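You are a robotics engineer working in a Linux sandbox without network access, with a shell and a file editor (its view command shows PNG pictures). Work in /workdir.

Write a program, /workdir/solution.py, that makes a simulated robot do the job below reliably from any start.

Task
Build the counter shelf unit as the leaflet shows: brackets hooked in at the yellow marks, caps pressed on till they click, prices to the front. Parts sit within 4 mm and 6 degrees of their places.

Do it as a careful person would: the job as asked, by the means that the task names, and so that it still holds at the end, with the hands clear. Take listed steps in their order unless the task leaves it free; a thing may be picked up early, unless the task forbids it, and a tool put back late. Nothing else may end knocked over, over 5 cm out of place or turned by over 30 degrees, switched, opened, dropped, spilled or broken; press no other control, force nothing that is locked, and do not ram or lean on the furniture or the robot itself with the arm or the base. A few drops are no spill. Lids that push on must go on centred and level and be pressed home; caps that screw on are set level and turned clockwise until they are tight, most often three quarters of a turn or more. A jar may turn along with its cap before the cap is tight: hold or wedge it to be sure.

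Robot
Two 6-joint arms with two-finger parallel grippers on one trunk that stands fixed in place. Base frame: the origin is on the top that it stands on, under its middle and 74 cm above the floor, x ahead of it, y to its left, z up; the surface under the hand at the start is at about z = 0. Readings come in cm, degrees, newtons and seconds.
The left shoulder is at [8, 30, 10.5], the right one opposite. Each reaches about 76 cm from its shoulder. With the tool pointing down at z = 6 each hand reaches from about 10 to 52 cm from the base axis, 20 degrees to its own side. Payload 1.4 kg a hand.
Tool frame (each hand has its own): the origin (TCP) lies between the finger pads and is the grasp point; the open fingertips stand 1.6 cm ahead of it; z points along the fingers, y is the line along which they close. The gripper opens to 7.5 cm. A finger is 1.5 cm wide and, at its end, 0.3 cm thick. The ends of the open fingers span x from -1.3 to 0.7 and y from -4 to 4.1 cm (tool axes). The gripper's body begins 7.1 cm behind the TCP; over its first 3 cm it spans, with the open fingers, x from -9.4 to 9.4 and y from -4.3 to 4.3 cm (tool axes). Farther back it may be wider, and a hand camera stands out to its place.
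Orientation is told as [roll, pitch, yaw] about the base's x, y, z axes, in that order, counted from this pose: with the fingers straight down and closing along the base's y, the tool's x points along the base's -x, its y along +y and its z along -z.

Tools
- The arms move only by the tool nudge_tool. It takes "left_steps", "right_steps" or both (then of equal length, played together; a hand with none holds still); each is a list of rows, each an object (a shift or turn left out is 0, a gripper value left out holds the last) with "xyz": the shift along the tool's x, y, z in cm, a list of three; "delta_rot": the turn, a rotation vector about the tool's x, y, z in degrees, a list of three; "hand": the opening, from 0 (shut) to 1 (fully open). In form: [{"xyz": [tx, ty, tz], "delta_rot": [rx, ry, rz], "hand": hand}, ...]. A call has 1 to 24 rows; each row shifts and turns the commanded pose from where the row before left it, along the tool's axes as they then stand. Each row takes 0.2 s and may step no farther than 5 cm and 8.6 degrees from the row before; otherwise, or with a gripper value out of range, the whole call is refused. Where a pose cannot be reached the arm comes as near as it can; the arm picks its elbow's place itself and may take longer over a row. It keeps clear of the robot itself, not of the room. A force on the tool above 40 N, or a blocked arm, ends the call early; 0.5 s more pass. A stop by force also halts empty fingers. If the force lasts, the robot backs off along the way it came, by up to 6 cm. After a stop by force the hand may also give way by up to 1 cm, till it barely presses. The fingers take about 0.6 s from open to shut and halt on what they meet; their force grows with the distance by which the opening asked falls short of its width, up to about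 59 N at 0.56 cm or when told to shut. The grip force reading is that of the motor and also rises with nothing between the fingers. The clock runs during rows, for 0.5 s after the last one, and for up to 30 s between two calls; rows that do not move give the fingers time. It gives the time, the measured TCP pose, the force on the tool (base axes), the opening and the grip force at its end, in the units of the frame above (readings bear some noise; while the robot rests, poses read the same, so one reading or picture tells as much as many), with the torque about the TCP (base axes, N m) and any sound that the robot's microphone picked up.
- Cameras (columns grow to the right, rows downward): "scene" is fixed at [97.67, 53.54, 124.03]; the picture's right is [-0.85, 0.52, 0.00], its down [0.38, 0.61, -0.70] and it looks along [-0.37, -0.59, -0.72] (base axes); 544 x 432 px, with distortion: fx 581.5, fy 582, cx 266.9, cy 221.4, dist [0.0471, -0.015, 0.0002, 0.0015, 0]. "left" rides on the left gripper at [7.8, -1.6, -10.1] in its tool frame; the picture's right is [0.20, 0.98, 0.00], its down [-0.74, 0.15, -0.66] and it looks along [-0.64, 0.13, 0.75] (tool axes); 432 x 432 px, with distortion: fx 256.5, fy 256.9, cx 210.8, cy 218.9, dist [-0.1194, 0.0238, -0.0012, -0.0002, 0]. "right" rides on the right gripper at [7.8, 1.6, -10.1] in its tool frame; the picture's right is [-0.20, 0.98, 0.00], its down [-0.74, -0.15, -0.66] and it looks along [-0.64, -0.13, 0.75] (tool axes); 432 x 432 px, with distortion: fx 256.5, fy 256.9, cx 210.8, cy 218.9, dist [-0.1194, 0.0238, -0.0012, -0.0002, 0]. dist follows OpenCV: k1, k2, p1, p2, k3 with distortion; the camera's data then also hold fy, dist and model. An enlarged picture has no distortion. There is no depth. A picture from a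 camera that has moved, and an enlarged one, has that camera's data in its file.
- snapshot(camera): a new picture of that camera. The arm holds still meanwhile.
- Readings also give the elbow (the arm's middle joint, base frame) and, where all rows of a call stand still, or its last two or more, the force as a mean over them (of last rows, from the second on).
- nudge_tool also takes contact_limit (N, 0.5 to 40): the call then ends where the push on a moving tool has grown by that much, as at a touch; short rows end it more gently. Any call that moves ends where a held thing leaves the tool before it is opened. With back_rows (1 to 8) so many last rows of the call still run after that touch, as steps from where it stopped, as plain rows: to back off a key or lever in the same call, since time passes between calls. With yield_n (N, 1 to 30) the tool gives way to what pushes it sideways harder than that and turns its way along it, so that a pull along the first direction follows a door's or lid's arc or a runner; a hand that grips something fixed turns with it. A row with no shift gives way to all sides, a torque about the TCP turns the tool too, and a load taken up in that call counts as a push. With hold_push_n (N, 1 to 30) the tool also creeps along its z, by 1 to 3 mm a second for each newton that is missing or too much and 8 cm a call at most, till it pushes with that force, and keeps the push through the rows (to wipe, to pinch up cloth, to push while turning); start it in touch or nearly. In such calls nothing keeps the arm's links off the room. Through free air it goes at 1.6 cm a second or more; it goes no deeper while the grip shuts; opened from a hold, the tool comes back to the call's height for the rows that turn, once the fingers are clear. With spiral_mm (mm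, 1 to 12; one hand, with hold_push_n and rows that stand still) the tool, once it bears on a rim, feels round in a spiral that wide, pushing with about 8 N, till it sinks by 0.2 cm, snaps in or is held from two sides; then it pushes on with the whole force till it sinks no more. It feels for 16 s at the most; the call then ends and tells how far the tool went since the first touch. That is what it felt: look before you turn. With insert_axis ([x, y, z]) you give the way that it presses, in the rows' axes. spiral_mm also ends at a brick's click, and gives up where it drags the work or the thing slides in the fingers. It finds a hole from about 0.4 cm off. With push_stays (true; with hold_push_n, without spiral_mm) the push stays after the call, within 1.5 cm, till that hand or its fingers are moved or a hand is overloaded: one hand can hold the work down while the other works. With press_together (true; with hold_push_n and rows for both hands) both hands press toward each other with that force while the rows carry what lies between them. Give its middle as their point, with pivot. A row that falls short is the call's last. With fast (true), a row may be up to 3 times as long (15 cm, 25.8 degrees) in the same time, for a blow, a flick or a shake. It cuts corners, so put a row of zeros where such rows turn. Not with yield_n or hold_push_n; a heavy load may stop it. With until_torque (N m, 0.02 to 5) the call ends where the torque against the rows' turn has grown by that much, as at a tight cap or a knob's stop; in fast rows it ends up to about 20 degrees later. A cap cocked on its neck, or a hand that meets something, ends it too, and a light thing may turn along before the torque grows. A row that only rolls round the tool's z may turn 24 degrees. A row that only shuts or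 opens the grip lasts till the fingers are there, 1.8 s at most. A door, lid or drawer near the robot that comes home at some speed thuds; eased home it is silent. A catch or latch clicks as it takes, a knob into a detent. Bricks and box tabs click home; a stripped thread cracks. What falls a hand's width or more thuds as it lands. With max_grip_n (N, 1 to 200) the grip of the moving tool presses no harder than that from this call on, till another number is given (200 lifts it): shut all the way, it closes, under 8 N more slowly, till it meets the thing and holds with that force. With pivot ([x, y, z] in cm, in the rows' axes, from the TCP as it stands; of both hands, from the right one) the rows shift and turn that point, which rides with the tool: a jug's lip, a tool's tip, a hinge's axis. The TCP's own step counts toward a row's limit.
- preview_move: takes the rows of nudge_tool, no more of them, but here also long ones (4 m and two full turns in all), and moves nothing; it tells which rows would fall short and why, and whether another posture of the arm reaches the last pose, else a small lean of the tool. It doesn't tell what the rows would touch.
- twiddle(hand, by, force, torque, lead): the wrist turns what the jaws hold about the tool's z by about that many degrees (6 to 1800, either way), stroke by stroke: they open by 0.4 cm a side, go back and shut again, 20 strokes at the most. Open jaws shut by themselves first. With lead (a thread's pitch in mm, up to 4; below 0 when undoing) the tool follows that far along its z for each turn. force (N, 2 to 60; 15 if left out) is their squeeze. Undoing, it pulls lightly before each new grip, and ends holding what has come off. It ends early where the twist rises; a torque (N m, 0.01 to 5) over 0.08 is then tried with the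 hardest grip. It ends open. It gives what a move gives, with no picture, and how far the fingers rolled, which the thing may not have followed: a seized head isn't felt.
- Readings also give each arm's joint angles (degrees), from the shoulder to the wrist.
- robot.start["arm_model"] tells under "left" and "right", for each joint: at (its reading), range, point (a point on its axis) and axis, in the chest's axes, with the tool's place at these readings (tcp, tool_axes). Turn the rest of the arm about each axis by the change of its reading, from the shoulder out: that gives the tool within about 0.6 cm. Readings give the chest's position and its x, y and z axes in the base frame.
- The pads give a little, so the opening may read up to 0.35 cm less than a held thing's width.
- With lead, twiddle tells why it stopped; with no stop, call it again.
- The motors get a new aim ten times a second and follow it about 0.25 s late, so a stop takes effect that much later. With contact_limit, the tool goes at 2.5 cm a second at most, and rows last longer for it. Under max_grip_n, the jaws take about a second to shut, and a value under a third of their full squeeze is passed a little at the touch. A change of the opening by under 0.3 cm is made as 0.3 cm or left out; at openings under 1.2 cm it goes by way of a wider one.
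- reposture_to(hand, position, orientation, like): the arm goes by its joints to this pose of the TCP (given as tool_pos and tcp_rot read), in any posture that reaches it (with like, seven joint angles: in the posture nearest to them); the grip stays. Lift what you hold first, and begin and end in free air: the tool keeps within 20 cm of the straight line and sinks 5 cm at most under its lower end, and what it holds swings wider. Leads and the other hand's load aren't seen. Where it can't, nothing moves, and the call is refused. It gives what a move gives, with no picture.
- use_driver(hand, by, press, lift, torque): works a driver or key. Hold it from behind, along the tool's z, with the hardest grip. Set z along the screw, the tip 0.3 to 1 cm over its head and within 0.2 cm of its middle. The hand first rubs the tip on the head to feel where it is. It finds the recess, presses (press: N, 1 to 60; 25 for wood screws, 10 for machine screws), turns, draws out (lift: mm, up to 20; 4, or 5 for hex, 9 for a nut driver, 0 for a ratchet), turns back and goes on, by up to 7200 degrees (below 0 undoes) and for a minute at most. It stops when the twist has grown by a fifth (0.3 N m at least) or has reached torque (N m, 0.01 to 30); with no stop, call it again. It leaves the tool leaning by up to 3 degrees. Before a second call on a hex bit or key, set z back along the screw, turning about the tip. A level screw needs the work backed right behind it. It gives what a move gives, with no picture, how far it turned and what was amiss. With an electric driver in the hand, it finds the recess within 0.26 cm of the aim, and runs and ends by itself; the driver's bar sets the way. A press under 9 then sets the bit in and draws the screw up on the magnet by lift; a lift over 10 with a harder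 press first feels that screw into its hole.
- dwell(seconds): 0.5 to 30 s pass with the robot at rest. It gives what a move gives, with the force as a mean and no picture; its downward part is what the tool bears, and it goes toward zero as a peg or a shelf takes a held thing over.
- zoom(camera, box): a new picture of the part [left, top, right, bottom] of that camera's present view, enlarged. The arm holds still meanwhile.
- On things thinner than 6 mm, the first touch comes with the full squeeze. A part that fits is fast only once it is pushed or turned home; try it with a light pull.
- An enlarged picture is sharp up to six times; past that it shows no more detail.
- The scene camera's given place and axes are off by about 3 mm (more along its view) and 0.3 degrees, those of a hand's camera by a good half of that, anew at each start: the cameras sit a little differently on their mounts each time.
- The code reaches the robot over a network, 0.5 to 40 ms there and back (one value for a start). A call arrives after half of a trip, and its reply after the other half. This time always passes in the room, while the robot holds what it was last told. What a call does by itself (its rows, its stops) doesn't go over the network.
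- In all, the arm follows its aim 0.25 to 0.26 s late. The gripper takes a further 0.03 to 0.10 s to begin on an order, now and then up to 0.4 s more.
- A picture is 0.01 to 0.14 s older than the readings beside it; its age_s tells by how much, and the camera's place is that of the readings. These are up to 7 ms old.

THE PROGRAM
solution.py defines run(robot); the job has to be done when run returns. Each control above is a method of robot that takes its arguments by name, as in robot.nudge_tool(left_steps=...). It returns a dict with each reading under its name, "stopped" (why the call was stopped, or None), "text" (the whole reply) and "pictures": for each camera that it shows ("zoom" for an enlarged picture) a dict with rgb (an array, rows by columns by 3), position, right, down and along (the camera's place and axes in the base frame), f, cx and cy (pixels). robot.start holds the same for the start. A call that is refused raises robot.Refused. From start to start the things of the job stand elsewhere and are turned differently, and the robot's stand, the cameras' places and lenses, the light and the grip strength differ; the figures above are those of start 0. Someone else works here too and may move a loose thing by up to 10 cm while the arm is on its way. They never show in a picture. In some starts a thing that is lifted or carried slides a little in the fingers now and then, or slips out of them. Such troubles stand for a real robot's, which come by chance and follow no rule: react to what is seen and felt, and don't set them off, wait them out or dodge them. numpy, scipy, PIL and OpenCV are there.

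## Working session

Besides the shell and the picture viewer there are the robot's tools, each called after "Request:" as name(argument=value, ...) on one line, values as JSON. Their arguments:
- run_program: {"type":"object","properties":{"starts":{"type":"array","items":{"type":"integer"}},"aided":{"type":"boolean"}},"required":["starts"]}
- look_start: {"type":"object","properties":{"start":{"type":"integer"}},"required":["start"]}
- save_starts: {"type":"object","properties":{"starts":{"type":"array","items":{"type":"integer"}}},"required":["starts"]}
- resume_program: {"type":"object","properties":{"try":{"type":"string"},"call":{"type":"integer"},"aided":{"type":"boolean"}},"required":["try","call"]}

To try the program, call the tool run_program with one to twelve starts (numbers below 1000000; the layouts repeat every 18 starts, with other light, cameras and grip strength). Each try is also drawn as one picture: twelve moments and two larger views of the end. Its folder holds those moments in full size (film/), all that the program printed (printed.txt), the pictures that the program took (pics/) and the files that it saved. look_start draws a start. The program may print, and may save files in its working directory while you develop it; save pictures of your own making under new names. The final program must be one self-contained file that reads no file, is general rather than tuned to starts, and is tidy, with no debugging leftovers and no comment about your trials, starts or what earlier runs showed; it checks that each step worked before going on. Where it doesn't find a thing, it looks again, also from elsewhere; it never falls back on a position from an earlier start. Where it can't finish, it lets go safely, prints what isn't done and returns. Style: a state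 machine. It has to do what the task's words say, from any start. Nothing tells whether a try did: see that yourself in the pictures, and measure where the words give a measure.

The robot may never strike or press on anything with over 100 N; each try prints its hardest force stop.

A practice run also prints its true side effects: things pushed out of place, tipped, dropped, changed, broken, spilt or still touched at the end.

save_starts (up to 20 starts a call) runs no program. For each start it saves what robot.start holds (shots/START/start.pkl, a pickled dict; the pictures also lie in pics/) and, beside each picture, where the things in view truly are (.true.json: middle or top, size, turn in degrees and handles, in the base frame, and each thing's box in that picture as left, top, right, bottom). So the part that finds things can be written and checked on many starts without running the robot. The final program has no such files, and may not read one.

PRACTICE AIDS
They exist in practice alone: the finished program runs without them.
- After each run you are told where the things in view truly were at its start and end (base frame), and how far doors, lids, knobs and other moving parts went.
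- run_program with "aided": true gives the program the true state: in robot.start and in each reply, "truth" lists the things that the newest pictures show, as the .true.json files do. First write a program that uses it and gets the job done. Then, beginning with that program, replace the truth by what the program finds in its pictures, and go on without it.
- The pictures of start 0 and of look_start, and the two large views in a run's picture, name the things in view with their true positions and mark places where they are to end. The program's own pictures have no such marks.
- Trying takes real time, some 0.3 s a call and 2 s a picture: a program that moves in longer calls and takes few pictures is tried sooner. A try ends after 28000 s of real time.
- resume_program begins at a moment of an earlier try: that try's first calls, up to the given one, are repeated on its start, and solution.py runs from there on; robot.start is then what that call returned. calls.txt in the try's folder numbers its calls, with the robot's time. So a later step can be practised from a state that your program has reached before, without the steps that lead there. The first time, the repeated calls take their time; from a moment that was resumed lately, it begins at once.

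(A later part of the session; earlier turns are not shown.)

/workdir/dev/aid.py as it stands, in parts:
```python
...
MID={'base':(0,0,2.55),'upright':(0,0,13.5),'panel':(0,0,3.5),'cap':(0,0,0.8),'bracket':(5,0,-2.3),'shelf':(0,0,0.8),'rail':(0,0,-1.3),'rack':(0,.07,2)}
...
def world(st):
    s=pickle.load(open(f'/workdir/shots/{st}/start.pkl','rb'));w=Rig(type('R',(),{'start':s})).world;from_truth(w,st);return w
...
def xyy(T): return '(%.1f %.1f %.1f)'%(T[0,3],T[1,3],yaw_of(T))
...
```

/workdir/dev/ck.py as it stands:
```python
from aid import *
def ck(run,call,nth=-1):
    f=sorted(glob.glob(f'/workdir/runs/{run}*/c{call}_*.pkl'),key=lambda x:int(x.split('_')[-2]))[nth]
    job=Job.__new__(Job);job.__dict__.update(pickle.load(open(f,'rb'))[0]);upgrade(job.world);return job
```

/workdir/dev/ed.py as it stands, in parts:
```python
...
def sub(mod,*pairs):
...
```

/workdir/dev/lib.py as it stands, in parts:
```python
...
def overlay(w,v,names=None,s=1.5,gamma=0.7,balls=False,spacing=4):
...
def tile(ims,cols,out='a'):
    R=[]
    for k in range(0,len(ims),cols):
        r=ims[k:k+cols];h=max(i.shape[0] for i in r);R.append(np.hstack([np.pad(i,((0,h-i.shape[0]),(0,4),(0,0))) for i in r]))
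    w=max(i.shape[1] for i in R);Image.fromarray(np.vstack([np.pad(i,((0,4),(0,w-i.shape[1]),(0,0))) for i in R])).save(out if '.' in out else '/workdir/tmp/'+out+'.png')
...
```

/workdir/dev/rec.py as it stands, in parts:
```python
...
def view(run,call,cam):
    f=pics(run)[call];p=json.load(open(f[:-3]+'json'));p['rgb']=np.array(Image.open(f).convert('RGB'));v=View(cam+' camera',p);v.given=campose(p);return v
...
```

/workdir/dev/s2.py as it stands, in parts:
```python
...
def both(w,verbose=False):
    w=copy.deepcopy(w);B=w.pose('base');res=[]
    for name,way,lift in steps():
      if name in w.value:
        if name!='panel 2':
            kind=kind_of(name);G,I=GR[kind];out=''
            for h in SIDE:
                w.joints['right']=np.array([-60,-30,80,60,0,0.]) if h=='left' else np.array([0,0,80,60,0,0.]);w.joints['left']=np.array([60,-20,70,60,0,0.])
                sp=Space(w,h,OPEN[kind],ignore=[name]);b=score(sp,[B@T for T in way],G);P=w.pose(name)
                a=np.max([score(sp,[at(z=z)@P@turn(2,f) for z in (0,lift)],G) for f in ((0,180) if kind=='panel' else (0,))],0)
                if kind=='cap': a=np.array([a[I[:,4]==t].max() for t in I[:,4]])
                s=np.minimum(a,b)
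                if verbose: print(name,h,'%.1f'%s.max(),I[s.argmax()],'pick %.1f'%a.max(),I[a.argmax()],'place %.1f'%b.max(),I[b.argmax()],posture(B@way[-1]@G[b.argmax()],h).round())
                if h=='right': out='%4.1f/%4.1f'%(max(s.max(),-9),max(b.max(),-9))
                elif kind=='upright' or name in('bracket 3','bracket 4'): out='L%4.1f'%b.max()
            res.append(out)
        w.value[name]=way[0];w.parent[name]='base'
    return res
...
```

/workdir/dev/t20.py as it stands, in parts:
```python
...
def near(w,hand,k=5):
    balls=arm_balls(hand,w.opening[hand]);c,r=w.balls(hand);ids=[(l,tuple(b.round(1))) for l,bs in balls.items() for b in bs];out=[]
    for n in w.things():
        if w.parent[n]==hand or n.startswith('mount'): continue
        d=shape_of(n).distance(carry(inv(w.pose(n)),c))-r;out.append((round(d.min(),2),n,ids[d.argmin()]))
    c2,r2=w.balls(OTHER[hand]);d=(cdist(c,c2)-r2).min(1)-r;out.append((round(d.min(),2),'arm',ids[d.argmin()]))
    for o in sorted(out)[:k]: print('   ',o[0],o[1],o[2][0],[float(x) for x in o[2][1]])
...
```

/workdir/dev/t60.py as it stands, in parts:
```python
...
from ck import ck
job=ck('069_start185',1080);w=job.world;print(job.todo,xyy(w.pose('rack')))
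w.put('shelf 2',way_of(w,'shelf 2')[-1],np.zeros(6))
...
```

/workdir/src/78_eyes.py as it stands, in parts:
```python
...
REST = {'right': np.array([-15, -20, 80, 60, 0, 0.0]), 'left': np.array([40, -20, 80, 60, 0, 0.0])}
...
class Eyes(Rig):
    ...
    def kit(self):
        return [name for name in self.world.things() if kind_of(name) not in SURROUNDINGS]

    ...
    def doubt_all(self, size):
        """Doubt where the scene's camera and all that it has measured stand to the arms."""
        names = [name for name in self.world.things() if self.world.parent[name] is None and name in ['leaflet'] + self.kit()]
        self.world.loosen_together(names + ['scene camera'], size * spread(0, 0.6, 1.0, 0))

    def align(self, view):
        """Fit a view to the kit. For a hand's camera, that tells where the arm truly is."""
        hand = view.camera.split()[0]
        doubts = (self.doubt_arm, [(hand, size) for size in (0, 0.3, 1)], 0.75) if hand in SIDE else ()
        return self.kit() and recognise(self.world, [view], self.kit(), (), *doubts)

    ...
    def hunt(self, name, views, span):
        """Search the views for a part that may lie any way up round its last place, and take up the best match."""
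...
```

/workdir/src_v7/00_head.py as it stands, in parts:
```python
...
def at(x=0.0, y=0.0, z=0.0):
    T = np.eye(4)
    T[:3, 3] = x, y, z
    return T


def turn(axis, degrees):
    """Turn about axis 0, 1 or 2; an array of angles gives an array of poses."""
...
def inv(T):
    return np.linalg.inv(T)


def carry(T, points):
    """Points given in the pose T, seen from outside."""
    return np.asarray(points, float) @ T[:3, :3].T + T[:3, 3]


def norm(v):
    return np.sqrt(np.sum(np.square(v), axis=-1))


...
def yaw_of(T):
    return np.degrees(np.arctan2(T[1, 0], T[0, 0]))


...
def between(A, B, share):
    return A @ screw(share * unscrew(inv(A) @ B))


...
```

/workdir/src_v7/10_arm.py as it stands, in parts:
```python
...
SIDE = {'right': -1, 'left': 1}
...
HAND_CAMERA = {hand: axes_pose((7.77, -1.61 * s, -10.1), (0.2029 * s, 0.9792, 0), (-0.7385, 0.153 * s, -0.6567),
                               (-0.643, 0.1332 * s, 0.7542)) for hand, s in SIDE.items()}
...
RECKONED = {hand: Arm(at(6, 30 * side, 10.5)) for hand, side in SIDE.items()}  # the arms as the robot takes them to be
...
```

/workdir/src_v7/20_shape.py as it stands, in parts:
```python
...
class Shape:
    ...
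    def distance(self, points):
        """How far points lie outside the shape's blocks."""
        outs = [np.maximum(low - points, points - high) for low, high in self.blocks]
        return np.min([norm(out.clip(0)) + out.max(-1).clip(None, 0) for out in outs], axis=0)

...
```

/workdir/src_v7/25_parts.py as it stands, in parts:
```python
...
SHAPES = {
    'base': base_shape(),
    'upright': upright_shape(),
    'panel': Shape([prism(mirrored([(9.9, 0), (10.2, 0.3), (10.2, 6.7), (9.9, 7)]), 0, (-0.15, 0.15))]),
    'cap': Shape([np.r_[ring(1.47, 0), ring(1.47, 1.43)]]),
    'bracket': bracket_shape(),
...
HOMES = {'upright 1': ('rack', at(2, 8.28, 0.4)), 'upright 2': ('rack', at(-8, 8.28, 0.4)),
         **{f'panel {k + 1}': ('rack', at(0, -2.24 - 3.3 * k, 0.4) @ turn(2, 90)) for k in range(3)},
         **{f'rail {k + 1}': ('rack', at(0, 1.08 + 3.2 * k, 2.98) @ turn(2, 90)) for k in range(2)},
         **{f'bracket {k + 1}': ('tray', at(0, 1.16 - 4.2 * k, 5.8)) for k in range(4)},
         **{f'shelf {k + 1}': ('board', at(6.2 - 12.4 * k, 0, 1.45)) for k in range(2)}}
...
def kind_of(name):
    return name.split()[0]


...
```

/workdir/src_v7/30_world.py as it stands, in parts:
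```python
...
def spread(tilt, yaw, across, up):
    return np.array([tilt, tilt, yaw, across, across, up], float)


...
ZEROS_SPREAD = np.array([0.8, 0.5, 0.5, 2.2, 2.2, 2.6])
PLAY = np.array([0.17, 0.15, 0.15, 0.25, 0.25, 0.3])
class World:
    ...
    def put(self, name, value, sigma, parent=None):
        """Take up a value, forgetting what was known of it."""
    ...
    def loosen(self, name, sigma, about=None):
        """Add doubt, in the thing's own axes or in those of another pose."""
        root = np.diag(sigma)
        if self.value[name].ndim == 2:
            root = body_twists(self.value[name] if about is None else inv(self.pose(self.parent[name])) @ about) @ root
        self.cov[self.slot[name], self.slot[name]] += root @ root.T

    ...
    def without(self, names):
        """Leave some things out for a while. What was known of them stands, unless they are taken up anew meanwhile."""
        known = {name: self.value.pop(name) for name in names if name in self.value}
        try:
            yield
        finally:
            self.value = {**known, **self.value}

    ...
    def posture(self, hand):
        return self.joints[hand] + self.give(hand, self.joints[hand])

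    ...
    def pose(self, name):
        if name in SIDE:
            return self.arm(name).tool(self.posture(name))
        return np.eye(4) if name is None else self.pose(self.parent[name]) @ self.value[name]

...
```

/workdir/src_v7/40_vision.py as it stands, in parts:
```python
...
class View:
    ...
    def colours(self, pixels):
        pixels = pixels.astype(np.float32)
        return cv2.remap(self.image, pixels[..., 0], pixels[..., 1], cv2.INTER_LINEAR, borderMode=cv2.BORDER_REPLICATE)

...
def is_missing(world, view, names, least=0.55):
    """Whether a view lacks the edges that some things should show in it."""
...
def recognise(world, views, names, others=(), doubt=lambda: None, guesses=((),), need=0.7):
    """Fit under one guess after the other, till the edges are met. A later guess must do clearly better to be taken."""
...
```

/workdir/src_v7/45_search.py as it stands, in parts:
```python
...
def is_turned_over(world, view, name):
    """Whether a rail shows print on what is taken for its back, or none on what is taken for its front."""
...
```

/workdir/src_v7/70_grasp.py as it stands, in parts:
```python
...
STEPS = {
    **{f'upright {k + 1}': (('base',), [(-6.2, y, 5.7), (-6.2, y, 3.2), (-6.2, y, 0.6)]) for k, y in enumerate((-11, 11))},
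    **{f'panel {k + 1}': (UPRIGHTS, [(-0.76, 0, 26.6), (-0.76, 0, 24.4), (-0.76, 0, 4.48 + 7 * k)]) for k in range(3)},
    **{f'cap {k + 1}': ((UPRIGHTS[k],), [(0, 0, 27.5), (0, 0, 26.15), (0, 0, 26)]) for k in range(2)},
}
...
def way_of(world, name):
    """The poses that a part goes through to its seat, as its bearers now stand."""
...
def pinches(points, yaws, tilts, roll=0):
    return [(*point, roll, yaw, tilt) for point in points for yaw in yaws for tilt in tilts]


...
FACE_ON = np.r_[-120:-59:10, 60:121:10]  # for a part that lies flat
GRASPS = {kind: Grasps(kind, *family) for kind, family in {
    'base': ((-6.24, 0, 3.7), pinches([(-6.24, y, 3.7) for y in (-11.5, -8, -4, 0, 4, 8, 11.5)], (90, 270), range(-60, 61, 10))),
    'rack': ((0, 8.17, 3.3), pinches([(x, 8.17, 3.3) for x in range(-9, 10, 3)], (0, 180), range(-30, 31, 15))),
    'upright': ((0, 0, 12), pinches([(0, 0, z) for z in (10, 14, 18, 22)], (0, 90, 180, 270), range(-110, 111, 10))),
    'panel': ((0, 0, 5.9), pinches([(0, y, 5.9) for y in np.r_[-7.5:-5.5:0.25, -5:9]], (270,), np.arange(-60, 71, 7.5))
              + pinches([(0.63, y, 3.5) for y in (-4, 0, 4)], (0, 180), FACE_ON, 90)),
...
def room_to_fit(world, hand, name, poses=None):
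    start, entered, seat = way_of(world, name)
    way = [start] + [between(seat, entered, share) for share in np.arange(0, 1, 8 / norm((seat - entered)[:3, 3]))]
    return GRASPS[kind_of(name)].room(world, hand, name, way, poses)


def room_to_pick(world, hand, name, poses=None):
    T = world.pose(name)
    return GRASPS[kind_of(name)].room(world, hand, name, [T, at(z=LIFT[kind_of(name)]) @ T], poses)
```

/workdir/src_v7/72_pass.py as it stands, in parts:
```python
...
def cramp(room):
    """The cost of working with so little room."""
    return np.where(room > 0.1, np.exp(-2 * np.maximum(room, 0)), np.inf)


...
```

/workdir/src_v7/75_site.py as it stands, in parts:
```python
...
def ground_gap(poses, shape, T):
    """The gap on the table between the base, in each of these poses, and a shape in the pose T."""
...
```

```bash
cd /workdir && sed -n 40,95p src/30_world.py && cat > dev/t61.py <<'E'
from rec import *
from ck import ck
run='071_start1013'
job=ck('069_start185',1080);w=job.world
for n in('bracket 4','shelf 2'): w.put(n,way_of(w,n)[-1],spread(1,1,.2,.2))
def setcam(v):
    h=v.camera.split()[0]
    if h in SIDE: w.joints[h]=RECKONED[h].posture(v.given@inv(HAND_CAMERA[h]))
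v=view(run,1239,'scene');w.put('scene camera',v.given,spread(.3,.3,.3,.6))
for h in SIDE: w.joints[h]=REST[h];w.put(h+' zeros',np.zeros(6),ZEROS_SPREAD*1.5)
for n in('rack','base','tray','board'): w.loosen(n,spread(0,3,1,0))
n='rail 2';G=GRASPS['rail']
with w.without([n]):
    print(job.align(view(run,1244,'scene')),recognise(w,[view(run,1247,'scene')],['rack'],doubt=lambda:w.loosen('rack',spread(0,3,1,0))),xyy(w.pose('rack')))
w.put(n,at(38.2,-20,2.46)@turn(2,yaw_of(w.pose('rack'))+90-3)@turn(1,90)@at(z=1.3),spread(2,2,.3,.2))
for c in(1247,1255,1263,1271,1279,1287):
    vs=[view(run,c,'scene'),view(run,c+1,'right')];setcam(vs[1]);w.loosen('right play',PLAY)
    with w.without([n]): a=[job.align(v) for v in vs]
    u=recognise(w,vs,[n],doubt=lambda:w.loosen(n,spread(1,1,.1,.1)),need=.88) if c>1247 else False
    h=u or job.hunt(n,vs,8)
    print(c,a,u,h,[is_turned_over(w,v,n) for v in vs],carry(w.pose(n),MID['rail']).round(2),w.pose(n)[2,:3].round(2),w.pose(n)[:3,2].round(1),room_to_pick(w,'right',n)[0].max().round(2))
tile([overlay(w,v,kit(w),1.3) for v in vs],2,'/workdir/tmp/a.png')
E
python dev/t61.py
```

```text
            self.slot[name] = slice(len(self.cov), len(self.cov) + len(sigma))
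            self.cov = np.pad(self.cov, (0, len(sigma)))
        slot = self.slot[name]
        self.value[name], self.parent[name] = np.array(value, float), parent
        self.cov[slot], self.cov[:, slot] = 0, 0
        self.loosen(name, sigma)

    def loosen(self, name, sigma, about=None):
        """Add doubt, in the thing's own axes or in those of another pose."""
        root = np.diag(sigma)
        if self.value[name].ndim == 2:
            root = body_twists(self.value[name] if about is None else inv(self.pose(self.parent[name])) @ about) @ root
        self.cov[self.slot[name], self.slot[name]] += root @ root.T

    def loosen_together(self, names, sigma):
        """Add one common doubt to several poses that nothing bears."""
        root = np.zeros((len(self.cov), 6))
        for name in names:
            root[self.slot[name]] = body_twists(at()) * sigma
        self.cov += root @ root.T

    def observe(self, name, point, sigma, spot=(0, 0, 0)):
        """Take up that a spot of a pose lies at this point, as its bearer now stands."""
        T, twists = self.frame(name)
        T = T @ at(*spot)
        twists -= self.frame(self.parent.get(name))[1]
        slopes = twists[3:] + np.cross(twists[:3].T, T[:3, 3]).T
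        gain = self.cov @ slopes.T @ inv(slopes @ self.cov @ slopes.T + sigma ** 2 * np.eye(3))
        self.shift(gain @ (point - T[:3, 3]))
        self.cov = self.cov - gain @ slopes @ self.cov

    def ground(self, name):
        """Take up that a thing rests on those of its corners that nearly touch what is below them."""
        corners, drops = shape_of(name).corners, np.arange(-0.5, 0.5, 0.02)
        points = carry(self.pose(name), corners)[:, None] - np.outer(drops, UP)
        with self.without([name]):
            depths = np.argmax(self.distance(points) < 0, 1)
        for k in np.flatnonzero(depths):
            if drops[depths[k]] < drops[depths[depths > 0].min()] + 0.15:
                self.observe(name, points[k, depths[k]], np.array([20, 20, 0.05]), corners[k])

    def fade(self, name, keep, sigma):
        """Let a zero-mean unknown keep only that share of its value."""
        slot = self.slot[name]
        self.value[name] = self.value[name] * keep
        self.cov[slot] *= keep
        self.cov[:, slot] *= keep
        self.loosen(name, sigma * np.sqrt(1 - keep ** 2))

    def swap(self, first, second):
        for table in (self.value, self.slot, self.parent):
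            table[first], table[second] = table[second], table[first]

    @contextlib.contextmanager
    def without(self, names):
        """Leave some things out for a while. What was known of them stands, unless they are taken up anew meanwhile."""
True True (48.3 -13.5 7.7)
1247 [True, True] False True [None, None] [ 48.63 -12.08   1.3 ] [-0.62  0.   -0.78] [-0.1  0.6 -0.8] -0.14
1255 [True, True] True True [None, None] [ 48.23 -12.06   1.37] [-0.68  0.   -0.73] [-0.1  0.7 -0.7] -0.42
1263 [True, True] True True [None, None] [ 48.08 -12.05   1.41] [-0.69  0.02 -0.73] [-0.1  0.7 -0.7] -0.31
1271 [True, True] True True [None, None] [ 47.99 -12.03   1.39] [-0.69 -0.   -0.72] [-0.1  0.7 -0.7] -0.44
1279 [True, True] True True [None, None] [ 48.06 -12.08   1.41] [-0.69  0.   -0.72] [-0.1  0.7 -0.7] -0.4
1287 [True, True] True True [None, None] [ 48.04 -12.07   1.41] [-0.7  -0.   -0.72] [-0.1  0.7 -0.7] -0.43
```

```bash
cd /workdir && cat dev/t55.py dev/ed.py; ls runs/*/h0*.pkl runs/*/h1*.pkl | wc -l; python - <<'E'
import sys;sys.path.insert(0,'dev')
from PIL import Image
import glob
ims=[]
for s in range(18):
    fs=sorted(glob.glob(f'/workdir/shots/{s}/pics/000_scene.png'));ims.append(Image.open(fs[0]).resize((326,259)))
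o=Image.new('RGB',(326*6,259*3))
for k,i in enumerate(ims): o.paste(i,(326*(k%6),259*(k//6)))
o.save('/workdir/tmp/a.png')
E
```

```text
import sys
from rec import *
F=sorted(glob.glob('/workdir/runs/*/h[0-9]*.pkl'));F=[f for f in F if not('187' in f and int(f[-8:-4])>530) and not ('190' in f and int(f[-8:-4])>480)]
for f in [f for f in F[int(sys.argv[1])::2] if '/068' not in f]:
    d=pickle.load(open(f,'rb'));run=f.split('/')[-2];w,name=d['w'],d['name'];V=[view(run,d['n']-len(d['cams'])+1+k,c) for k,c in enumerate(d['cams'])]
    T=[t['centre'] for t in d['truth'] if KIND.get(t['name'])==kind_of(name) and 'centre' in t]
    T=[t for t in T if all(norm(carry(w.pose(n),MID[kind_of(n)])-t)>1.3 for n in w.things() if kind_of(n)==kind_of(name) and n!=name)] or [(0,0,-99)]
    last=w.pose(name);w.value.pop(name);R=[]
    for sc,P in fallen_poses(w,V,name,last,d['span']):
        t=copy.deepcopy(w);t.put(name,P,spread(2,2,.2,.2));sh=fit(t,V,[name])[0]
        so=max(standing_out(t,v,name) for v in V);R.append((sc+sh+so/2,sc,sh,so,min(norm(carry(t.pose(name),MID[kind_of(name)])-c) for c in T)))
    R.sort(reverse=True);g=lambda L:' '.join('%.2f'%x for x in L[0]) if L else '-'
    print(run[-3:],d['n'],name,d['span'],'off %.0f'%norm(carry(last,MID[kind_of(name)])-T[0]),'| true',g([r for r in R if r[4]<.8]),'| false',g([r for r in R if r[4]>2.5]),flush=True)
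import glob
def sub(mod,*pairs):
    f=glob.glob(f'/workdir/src/{mod}*')[0] if mod[0].isdigit() else '/workdir/'+mod
    s=open(f).read()
    for a,b in zip(pairs[::2],pairs[1::2]):
        if isinstance(a,tuple):
            i=s.index(a[0]);j=s.index(a[1],i+1) if a[1] else len(s);s=s[:i]+b+s[j:]
        else:
            assert s.count(a)==1,(s.count(a),a);s=s.replace(a,b)
    open(f,'w').write(s)
48
```

View /workdir/tmp/a.png

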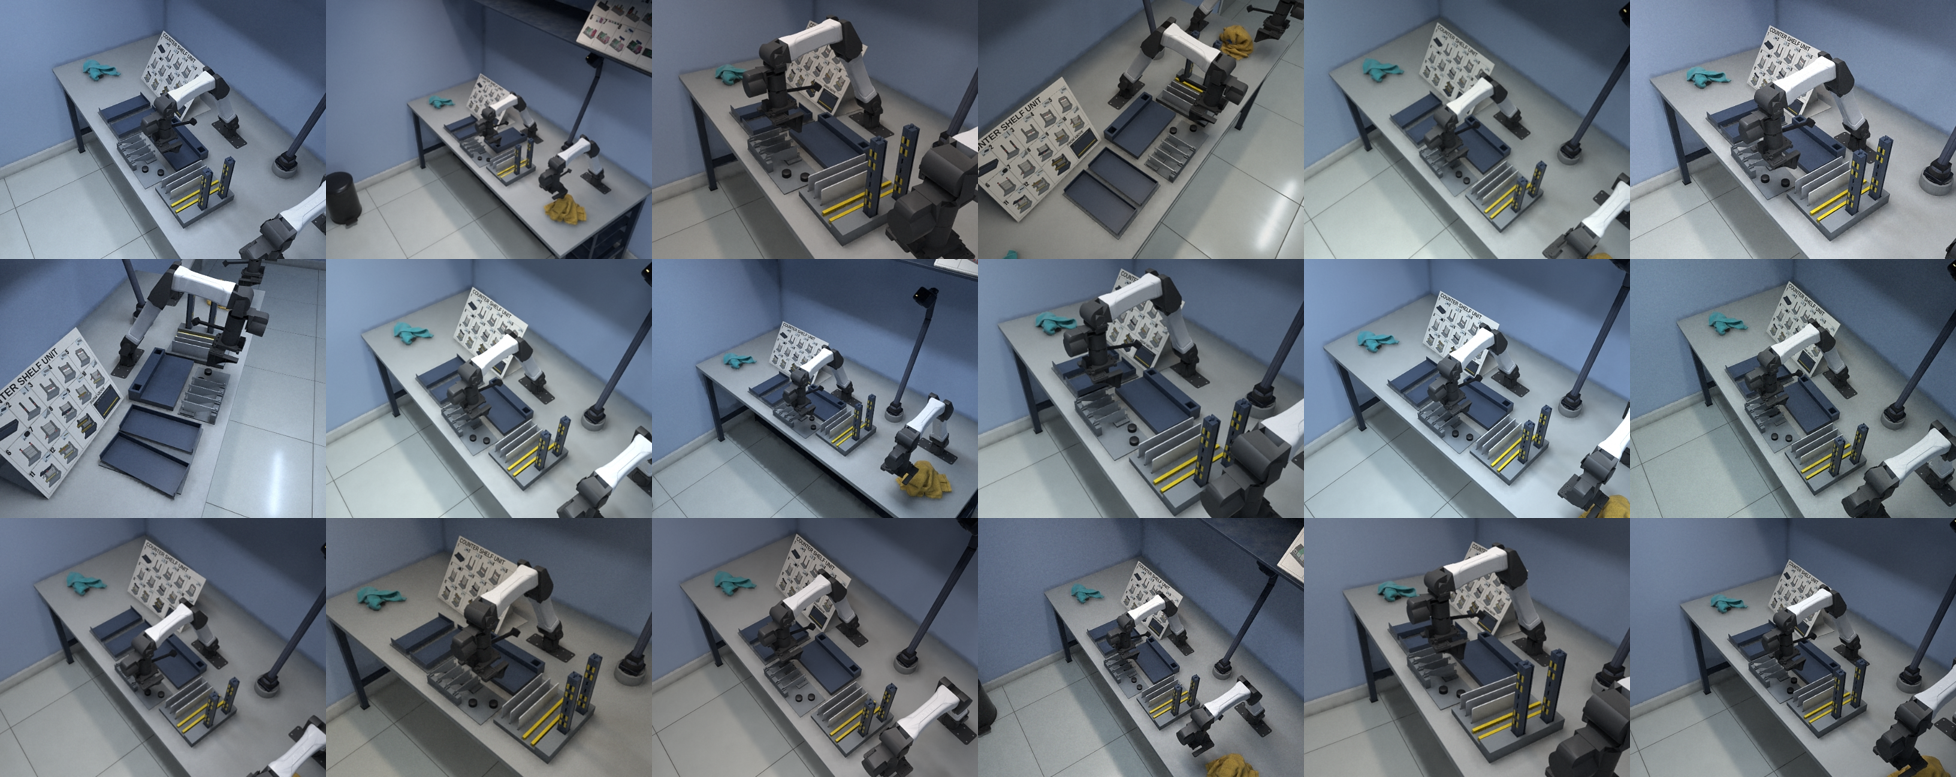

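```bash
cd /workdir && cat > /tmp/e.py <<'E'
import sys;sys.path.insert(0,'/workdir/dev')
from ed import sub
sub('45','''def edge_distances(world, view, point):
    """For twelve directions, how far each pixel lies from an unexplained edge that runs that way, in cm at the point's distance."""
''','''def is_yellow(colours):
    return colours[..., :2].min(-1) > 1.6 * colours[..., 2] + 8


def edge_distances(world, view, name, point):
    """For twelve directions, how far each pixel lies from an edge that may be the part's, in cm at the point's distance."""
''',
'''    angles = np.angle(((dx + 1j * dy) ** 2).sum(2))
''','''    if name.startswith('rail'):  # an empty slot has a rail's outline, but not its colour
        edges &= cv2.distanceTransform(np.uint8(~is_yellow(image)), cv2.DIST_L2, 3) < 0.2 * scale + 2
    angles = np.angle(((dx + 1j * dy) ** 2).sum(2))
''','edge_distances(world, view, near[:3, 3])','edge_distances(world, view, name, near[:3, 3])')
E
python /tmp/e.py; python dev/t61.py; python - <<'E'
import sys;sys.path.insert(0,'/workdir/dev')
from aid import *
for s in range(18):
    w=world(s);T=w.pose('rack');m=carry(T,SHAPES['rack'].bounds)[:,0].min()
    site=at(np.clip(m-8.48+2.5,14.3,19))
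    xs=np.arange(0,15,.1);d=xs[np.argmax([ground_gap(site,SHAPES['rack'],T@at(x))>0 for x in xs])]
    print(s,xyy(T),'near %.1f site %.1f displaced %.1f square %.1f'%(m,site[0,3],d,site[0,3]+8.5+12.5-T[0,3]))
E
cat src/75_site.py
```

```text
True True (48.3 -13.5 7.7)
1247 [True, True] False False [np.False_, None] [ 38.2  -20.     2.46] [-1.  0.  0.] [-0.1  1.   0. ] 2.45
1255 [True, True] True True [np.False_, np.False_] [ 38.25 -19.97   2.48] [-1. -0. -0.] [-0.2  1.  -0. ] 2.41
1263 [True, True] True True [np.False_, None] [ 38.08 -19.94   2.49] [-1. -0.  0.] [-0.2  1.   0. ] 2.43
1271 [True, True] True True [np.False_, np.False_] [ 38.06 -19.91   2.46] [-1. -0. -0.] [-0.2  1.  -0. ] 2.41
1279 [True, True] True True [np.False_, np.False_] [ 38.05 -19.95   2.47] [-1.   -0.   -0.01] [-0.2  1.  -0. ] 2.39
1287 [True, True] True True [np.False_, np.False_] [ 38.05 -19.96   2.47] [-1.   -0.   -0.01] [-0.2  1.  -0. ] 2.39
0 (41.5 -9.9 0.0) near 29.0 site 19.0 displaced 0.0 square -1.5
1 (41.5 -10.4 1.0) near 28.9 site 19.0 displaced 0.0 square -1.5
2 (36.5 0.1 0.0) near 24.0 site 18.0 displaced 2.6 square 2.5
3 (31.5 -14.9 0.0) near 19.0 site 14.3 displaced 3.8 square 3.8
4 (36.5 -4.9 0.0) near 24.0 site 18.0 displaced 2.6 square 2.5
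5 (30.8 -14.6 0.0) near 18.3 site 14.3 displaced 4.5 square 4.5
6 (31.5 -9.9 0.0) near 19.0 site 14.3 displaced 3.8 square 3.8
7 (34.2 -4.8 2.0) near 21.3 site 15.3 displaced 2.6 square 2.2
8 (29.3 -10.4 -1.0) near 16.6 site 14.3 displaced 6.1 square 6.0
9 (36.5 5.1 0.0) near 24.0 site 18.0 displaced 2.6 square 2.5
10 (36.5 -4.9 0.0) near 24.0 site 18.0 displaced 2.6 square 2.5
11 (36.5 0.1 0.0) near 24.0 site 18.0 displaced 2.6 square 2.5
12 (31.5 -9.9 0.0) near 19.0 site 14.3 displaced 3.8 square 3.8
13 (36.4 -10.3 0.0) near 23.9 site 17.9 displaced 2.6 square 2.5
14 (36.5 5.1 0.0) near 24.0 site 18.0 displaced 2.6 square 2.5
15 (36.5 0.1 0.0) near 24.0 site 18.0 displaced 2.6 square 2.5
16 (36.5 -4.9 0.0) near 24.0 site 18.0 displaced 2.6 square 2.5
17 (38.0 -10.4 0.0) near 25.5 site 19.0 displaced 2.0 square 2.0


# ---------------------------------------------------------------- where to build

SITE = at(22)  # midway between the arms


def ground_gap(poses, shape, T):
    """The gap on the table between the base, in each of these poses, and a shape in the pose T."""
    own, other = box(*zip(SHAPES['base'].low[:2], SHAPES['base'].high[:2]), (0,)), carry(T, shape.bounds)
    gaps = []
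    for frame in (poses, np.broadcast_to(flat(T), poses.shape)):
        a, b = (inv(frame) @ P @ np.c_[points, np.ones(len(points))].T for P, points in ((poses, own), (np.eye(4), other)))
        gaps.append(np.maximum(a.min(-1) - b.max(-1), b.min(-1) - a.max(-1))[..., :2].max(-1))
    return np.max(gaps, 0)


def cheapest_cells(tolls, start, goal):
    """The cheapest chain of neighbouring cells through a grid of tolls, or None."""
    steps = box(*[(-1, 0, 1)] * 3).astype(int)
    costs = np.full(tolls.shape, 1e9)
    costs[goal] = 0
    for _ in range(sum(tolls.shape)):
        costs = np.minimum(costs, tolls + grey_erosion(costs, structure=-norm(steps).reshape(3, 3, 3)))
    costs, cells = np.pad(costs, 1, constant_values=1e9), [np.array(start)]
    while tuple(cells[-1]) != goal:
        ahead = costs[tuple((cells[-1] + steps + 1).T)] + norm(steps)
        if ahead.min() > 1e8:
            return None
        cells.append(cells[-1] + steps[ahead.argmin()])
    return cells


def way_to_site(world):
    """How far the rack must give, and the poses by which the base then slides to its site."""
    start, rack = world.pose('base'), world.pose('rack')
    yaws = np.linspace(yaw_of(start), 0, int(abs(yaw_of(start)) / 3) + 2)
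    xs, ys = np.arange(19.5, max(start[0, 3] + 5, 25), 0.5), np.linspace(1.2 * start[1, 3], 0, int(abs(start[1, 3]) * 1.6) + 2)
    poses = np.array([[at(x, y) for y in ys] for x in xs]) @ turn(2, yaws)[:, None, None]
    fixed = {name: ground_gap(poses, shape_of(name), world.pose(name)) for name in world.things()
             if not {name, world.parent[name]} & {'base', 'rack', 'wall'}}
    goal = (len(yaws) - 1, np.abs(xs - SITE[0, 3]).argmin(), len(ys) - 1)
    for (margin, berth), shift in itertools.product(((1.0, 3.3), (0.2, 1)), range(15)):  # the hand needs a berth round the shoulder
        gaps = np.min([ground_gap(poses, SHAPES['rack'], rack @ at(shift))] + [gap - berth * ('mount' in name) for name, gap in fixed.items()], 0)
        needed = np.minimum(margin, np.minimum(norm(poses[..., :2, 3] - start[:2, 3]) - 2, norm(poses[..., :2, 3] - poses[goal][:2, 3])) / 8)
        cells = cheapest_cells(np.where(gaps > needed, 6 / gaps.clip(0.1, 3), 1e9),
                               (0, np.abs(xs - start[0, 3]).argmin(), np.abs(ys - start[1, 3]).argmin()), goal)
        if cells:
            return shift, [poses[tuple(cell)] for cell in cells[:0:-3][::-1]]
    raise Trouble('there is no room to slide the base')
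```

```bash
cd /workdir && cat > dev/t62.py <<'E'
import sys
from aid import *
for site in [(14.3,0,0),(13.9,0,0),(14.1,0,-6),(14.1,0,-10)][int(sys.argv[1])::2]:
    w=world(8);w.value['base']=at(*site[:2])@turn(2,site[2]);w.value['rack']=w.value['rack']@at(15);o=[]
    for name in STEPS:
        G=GRASPS[kind_of(name)]
        o.append(name[:2]+name[-1]+' '+'/'.join('%.2f'%(cramp(room_to_fit(w,h,name)[0])+G.flaw).min() for h in SIDE))
        w.value[name],w.parent[name]=way_of(w,name)[-1],None
    print(site,'  '.join(o),flush=True)
E
(python dev/t62.py 0 & python dev/t62.py 1; wait); grep -n "nudge_tool\|zoom" runs/071_start1013/calls.txt | awk '{if (p && $2-p>14) print $0, $2-p; p=$2}' | sed -n 1,30p
```

```text
(14.3, 0, 0) up1 0.43/0.12  up2 0.18/0.18  pa1 0.47/0.47  pa2 0.32/0.32  pa3 0.05/0.05  ca1 0.06/0.06  ca2 0.06/0.06  br1 0.10/0.48  br2 0.42/0.10  sh1 0.01/0.01  ra1 0.05/0.05  br3 0.41/0.48  br4 0.46/0.49  sh2 0.02/0.02  ra2 0.07/0.07
(14.1, 0, -6) up1 0.18/0.10  up2 0.18/0.18  pa1 0.47/0.47  pa2 0.32/0.32  pa3 0.05/0.05  ca1 0.06/0.06  ca2 0.06/0.06  br1 0.03/0.48  br2 0.42/0.11  sh1 0.01/0.01  ra1 0.05/0.05  br3 0.43/0.48  br4 0.43/0.48  sh2 0.02/0.02  ra2 0.07/0.07
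(13.9, 0, 0) up1 0.43/0.18  up2 0.18/0.18  pa1 0.47/0.47  pa2 0.32/0.32  pa3 0.05/0.05  ca1 0.06/0.06  ca2 0.06/0.06  br1 0.09/0.48  br2 0.42/0.09  sh1 0.01/0.01  ra1 0.05/0.05  br3 0.41/0.48  br4 0.45/0.49  sh2 0.02/0.02  ra2 0.07/0.07
(14.1, 0, -10) up1 0.18/0.09  up2 0.18/0.18  pa1 0.47/0.47  pa2 0.32/0.32  pa3 0.05/0.05  ca1 0.06/0.06  ca2 0.06/0.06  br1 0.02/0.49  br2 0.42/0.11  sh1 0.01/0.01  ra1 0.05/0.05  br3 0.41/0.48  br4 0.42/0.28  sh2 0.02/0.02  ra2 0.07/0.07
398:398 584.3 s nudge_tool 14.2
957:957 1460.0 s zoom 30
1241:1241 1893.9 s nudge_tool 34.3
1251:1251 1939.8 s nudge_tool 34.7
1259:1259 1979.6 s nudge_tool 34.1
1267:1267 2018.8 s nudge_tool 33.7
1275:1275 2058.6 s nudge_tool 34.1
1283:1283 2098.6 s nudge_tool 34.2
1291:1291 2138.6 s nudge_tool 34.1
1299:1299 2177.4 s nudge_tool 33.7
1307:1307 2217.0 s nudge_tool 33.9
```

```bash
cd /workdir && cat > /tmp/e.py <<'E'
import sys;sys.path.insert(0,'/workdir/dev')
from ed import sub
sub('70',"pinches([(0, y, -1.3) for y in (-5, 0, 5)], (0, 180), FACE_ON, 90)","pinches([(x, y, -1.3) for x in (-0.3, 0.3) for y in (-5, 0, 5)], (0, 180), FACE_ON, 90)")
sub('75','''def cheapest_cells(''','''def final_site(rack_home):
    """Where the base leaves the rack room near its old place: farther back and, where the pole forbids that, turned."""
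    depth = SHAPES['base'].high[0] - SHAPES['rack'].low[0]
    place = at(np.clip(rack_home[0, 3] - depth + 2.5, 14.3, 19))
    sites = place @ turn(2, np.sign(rack_home[1, 3]) * np.arange(13))
    return sites[np.argmin(np.maximum(depth - (inv(sites) @ rack_home)[:, 0, 3], 4.2))]


def cheapest_cells(''')
sub('85',"site = at(np.clip(carry(self.rack_home, SHAPES['rack'].bounds)[:, 0].min() - SHAPES['base'].high[0] + 2.5, 14.3, 19))","site = final_site(self.rack_home)",
("        start = world.pose('rack')\n        spots","        way = [between(start, goal @"),
'''        start, home, base = world.pose('rack'), self.rack_home, world.pose('base')
        yaws = 0, np.clip(yaw_of(inv(home) @ base), -15, 15)
        spots = [at(*x * base[:2, 0]) @ home @ turn(2, yaw) for x in np.arange(0, 15, 0.2) for yaw in yaws]
        goal = spots[np.argmax([ground_gap(base, SHAPES['rack'], T) > 0 for T in spots])]
        if norm((start - home)[:3, 3]) < np.clip(norm((goal - home)[:3, 3]) + 0.7, 3, 4.7) or self.visits['return_rack'] > 3:
            return self.finish
''',
'''        self.faults = [f'the {name} is no longer seen on its seat' for name in STEPS if is_missing(world, view, [name], 0.25)]
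''','''        loose = [name for name in STEPS if not name.startswith('panel')]  # the caps shut the panels in
        self.faults = [f'the {name} is no longer seen on its seat' for name in loose if is_missing(world, view, [name], 0.25)]
''')
E
python /tmp/e.py; cat src/00_head.py | sed -n 1,90p; python - <<'E'
import sys;sys.path.insert(0,'/workdir/dev')
from aid import *
print([xyy(final_site(world(s).pose('rack'))) for s in range(18)],len(GRASPS['rail'].rows))
E
sed -n 945,975p runs/071_start1013/calls.txt | paste - - - -
```

```text
"""Builds the counter shelf unit: uprights, back panels, caps, then brackets, shelf and price rail twice."""
import collections
import contextlib
import copy
import itertools

import cv2
import numpy as np
from scipy.ndimage import grey_erosion
from scipy.spatial import ConvexHull
from scipy.spatial.distance import cdist
from scipy.spatial.transform import Rotation

RNG = np.random.default_rng(1)


# ---------------------------------------------------------------- geometry (cm, degrees, 4 x 4 poses)

def at(x=0.0, y=0.0, z=0.0):
    T = np.eye(4)
    T[:3, 3] = x, y, z
    return T


def turn(axis, degrees):
    """Turn about axis 0, 1 or 2; an array of angles gives an array of poses."""
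    a = np.radians(degrees)
    i, j = (axis + 1) % 3, (axis + 2) % 3
    T = np.zeros(np.shape(a) + (4, 4))
    T[..., 3, 3] = T[..., axis, axis] = 1
    T[..., i, i] = T[..., j, j] = np.cos(a)
    T[..., j, i], T[..., i, j] = np.sin(a), -np.sin(a)
    return T


def screw(step):
    """The pose of a six-vector: rotation vector, then shift."""
    T = at(*step[3:])
    T[:3, :3] = cv2.Rodrigues(np.radians(np.array(step[:3], float)))[0]
    return T


def unscrew(T):
    return np.r_[Rotation.from_matrix(T[:3, :3]).as_rotvec(degrees=True), T[:3, 3]]


def inv(T):
    return np.linalg.inv(T)


def carry(T, points):
    """Points given in the pose T, seen from outside."""
    return np.asarray(points, float) @ T[:3, :3].T + T[:3, 3]


def norm(v):
    return np.sqrt(np.sum(np.square(v), axis=-1))


def unit(v):
    return v / np.maximum(norm(v), 1e-9)[..., None]


def yaw_of(T):
    return np.degrees(np.arctan2(T[1, 0], T[0, 0]))


def flat(T, z=0.0):
    return at(T[0, 3], T[1, 3], z) @ turn(2, yaw_of(T))


def between(A, B, share):
    return A @ screw(share * unscrew(inv(A) @ B))


def random_turns(count):
    poses = np.tile(np.eye(4), (count, 1, 1))
    poses[:, :3, :3] = Rotation.from_quat(RNG.normal(size=(count, 4))).as_matrix()
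    return poses


def axes_pose(position, x, y, z):
    u, _, v = np.linalg.svd(np.array([x, y, z], float).T)
    T = at(*position)
    T[:3, :3] = u @ v
    return T


DOWN = turn(1, 180)
UP = np.array([0, 0, 1.0])
['(19.0 0.0 0.0)', '(19.0 0.0 0.0)', '(18.0 0.0 0.0)', '(14.3 0.0 0.0)', '(18.0 0.0 0.0)', '(14.3 0.0 -2.0)', '(14.3 0.0 0.0)', '(15.7 0.0 0.0)', '(14.3 0.0 -12.0)', '(18.0 0.0 0.0)', '(18.0 0.0 0.0)', '(18.0 0.0 0.0)', '(14.3 0.0 0.0)', '(17.9 0.0 0.0)', '(18.0 0.0 0.0)', '(18.0 0.0 0.0)', '(18.0 0.0 0.0)', '(19.0 0.0 0.0)'] 628
945 1413.7 s zoom	946 1413.8 s zoom	947 1416.2 s reposture_to	948 1418.0 s nudge_tool
949 1418.8 s reposture_to	950 1419.5 s reposture_to	951 1424.7 s nudge_tool	952 1424.7 s zoom
953 1426.4 s reposture_to	954 1429.9 s nudge_tool	955 1430.0 s zoom	956 1430.0 s zoom
957 1460.0 s zoom	958 1466.5 s reposture_to	959 1470.1 s nudge_tool	960 1471.5 s nudge_tool
961 1472.5 s reposture_to	962 1475.8 s nudge_tool	963 1478.7 s nudge_tool	964 1478.7 s zoom
965 1478.8 s zoom	966 1480.7 s nudge_tool	967 1481.8 s nudge_tool	968 1483.0 s nudge_tool
969 1484.2 s nudge_tool	970 1485.5 s nudge_tool	971 1486.7 s nudge_tool	972 1486.7 s zoom
973 1488.0 s nudge_tool	974 1489.6 s nudge_tool	975 1491.7 s nudge_tool	
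```

```bash
cd /workdir && cat > dev/t63.py <<'E'
exec(open('/workdir/dev/t61.py').read().split("w.put(n,at(38.2")[0])
for m in('bracket 3','bracket 4','shelf 2'): w.value.pop(m)
vs=[view(run,955,'scene'),view(run,956,'right')];setcam(vs[1])
for k in (1,2):
    w.put('rail 1',HOMES[f'rail {k}'][1],spread(.5,.3,.05,.02),'rack');w.put(n,w.pose('rack')@HOMES[f'rail {3-k}'][1],np.zeros(6))
    with w.without([n]): a=[job.align(v) for v in vs]
    u=recognise(w,vs,[n],doubt=lambda:w.loosen(n,spread(1,1,.1,.1)),need=.88);h=u or job.hunt(n,vs,8)
    print(k,a,u,h,[is_turned_over(w,v,n) for v in vs],carry(w.pose(n),MID['rail']).round(2),w.pose(n)[2,:3].round(2),w.pose(n)[:3,2].round(1),room_to_pick(w,'right',n)[0].max().round(2))
tile([overlay(w,v,[n],1.3) for v in vs],2,'/workdir/tmp/a.png')
E
python dev/t63.py & sed "s/^    T=\[t\['centre'\] for t in d/    if 'rail' not in name: continue\n&/; s/ if '\/068' not in f//; s/F\[int(sys.argv\[1\])::2\]/F/" dev/t55.py > dev/t64.py; timeout 500 python dev/t64.py; wait
```

```text
True True (48.3 -13.5 7.7)
1 [True, True] True True [None, None] [47.6  -9.3   1.74] [ 0.01 -0.    1.  ] [-0. -0.  1.] 0.43
2 [True, True] False True [np.True_, np.True_] [ 38.75 -19.72   2.48] [ 1.   -0.    0.01] [ 0.2 -1.   0. ] 2.5Traceback (most recent call last):
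  File "/workdir/dev/t64.py", line 5, in <module>
    d=pickle.load(open(f,'rb'));run=f.split('/')[-2];w,name=d['w'],d['name'];V=[view(run,d['n']-len(d['cams'])+1+k,c) for k,c in enumerate(d['cams'])]
                                                                                ~~~~^^^^^^^^^^^^^^^^^^^^^^^^^^^^^^^^^
  File "/workdir/dev/rec.py", line 12, in view
    f=pics(run)[call];p=json.load(open(f[:-3]+'json'));p['rgb']=np.array(Image.open(f).convert('RGB'));v=View(cam+' camera',p);v.given=campose(p);return v
      ~~~~^^^^^
  File "/workdir/dev/rec.py", line 9, in pics
    assert len(calls)==len(fs),(len(calls),len(fs));_P[run]=dict(zip(calls,fs))
           ^^^^^^^^^^^^^^^^^^^
AssertionError: (256, 38)
```

View /workdir/tmp/a.png

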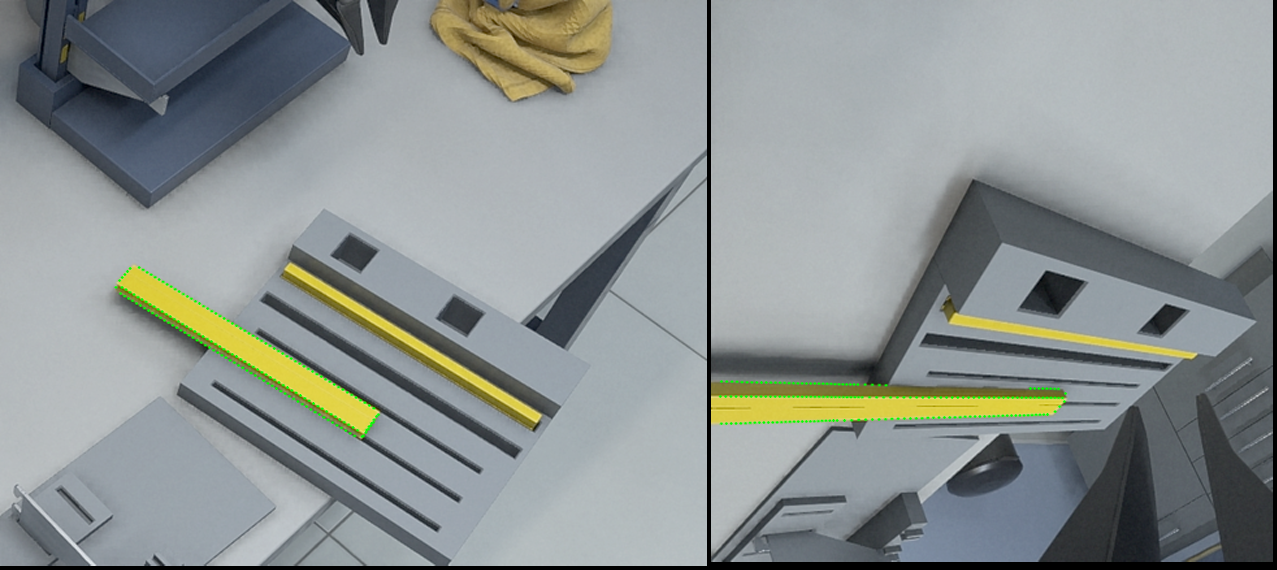

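```bash
cd /workdir && cat build dev/lib.py && ./sol "quiet=True,fits=False,moves=False" "from drops import tumbles;tumbles(['rail 1','rail 2'],.6)" && cat solution.py
```

```text
#!/bin/bash
cd /workdir; cat src/*.py > solution.py; python -c "import runpy;runpy.run_path('/workdir/solution.py')" && wc -l solution.py; python -m pyflakes solution.py 2>/dev/null
import os
os.environ.setdefault('OMP_NUM_THREADS','1');os.environ.setdefault('OPENBLAS_NUM_THREADS','1')
import glob,json,pickle,time
for _f in sorted(glob.glob('/workdir/src/*.py')):
    exec(compile(open(_f).read(),_f,'exec'))
    if _f.endswith('20_shape.py') and not os.path.exists('/workdir/src/25_parts.py'): exec(compile(open('/workdir/dev/cad.py').read(),'/workdir/dev/cad.py','exec'))
from PIL import Image
np.set_printoptions(precision=2,suppress=True,linewidth=170)
def campose(p): return axes_pose(p['position'],p['right'],p['down'],p['along'])
def load(run,n):
    f=glob.glob(f'/workdir/runs/{run}*/pics/{n:03d}_*.png')[0] if isinstance(n,int) else glob.glob(f'/workdir/runs/{run}*/pics/{n}.png')[0]
    p=json.load(open(f[:-3]+'json'));p['rgb']=np.array(Image.open(f).convert('RGB'));return p
def overlay(w,v,names=None,s=1.5,gamma=0.7,balls=False,spacing=4):
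    im=cv2.resize((255*(v.rgb/255.)**gamma).astype(np.uint8),None,fx=s,fy=s,interpolation=cv2.INTER_CUBIC)
    o=Outline(w,v,names or w.things(),spacing)
    if len(o.points):
        pl,we=v.steps_across(o.pixels,o.normals,4);ok=(we*np.exp(-.5*(pl/o.blur[:,None])**2)).max(1)>0.15
        for p,k in zip(o.pixels,ok): cv2.circle(im,tuple(((p+.5)*s*16-8).astype(int).tolist()),12,(0,255,0) if k else (255,0,0),-1,cv2.LINE_AA,4)
    if balls:
        for h in w.joints:
            c,r=w.balls(h);c=carry(inv(w.pose(v.camera)),c)
            for x,rr in zip(c,r):
                if x[2]>rr+2:
                    a=unit(np.cross(x,(0,1,0.)));b=unit(np.cross(x,a));t=np.linspace(0,6.283,24)[:,None]
                    cv2.polylines(im,[(v.pixels(x+rr*(a*np.cos(t)+b*np.sin(t)))*s).astype(np.int32)],True,(255,255,0),1,cv2.LINE_AA)
    return im
def tile(ims,cols,out='a'):
    R=[]
    for k in range(0,len(ims),cols):
        r=ims[k:k+cols];h=max(i.shape[0] for i in r);R.append(np.hstack([np.pad(i,((0,h-i.shape[0]),(0,4),(0,0))) for i in r]))
    w=max(i.shape[1] for i in R);Image.fromarray(np.vstack([np.pad(i,((0,4),(0,w-i.shape[1]),(0,0))) for i in R])).save(out if '.' in out else '/workdir/tmp/'+out+'.png')
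def short(res): return ' '.join('%s:%d/%.2f'%(k.replace(' ',''),*v) for k,v in res.items() if v[0])
import sys;sys.path.insert(0,'/workdir/dev')
from har import *
from drops import tumbles;tumbles(['rail 1','rail 2'],.6)
def run(robot):
    sys.stdout=open('log.txt','w',1)
    go(robot,quiet=True,fits=False,moves=False)
```

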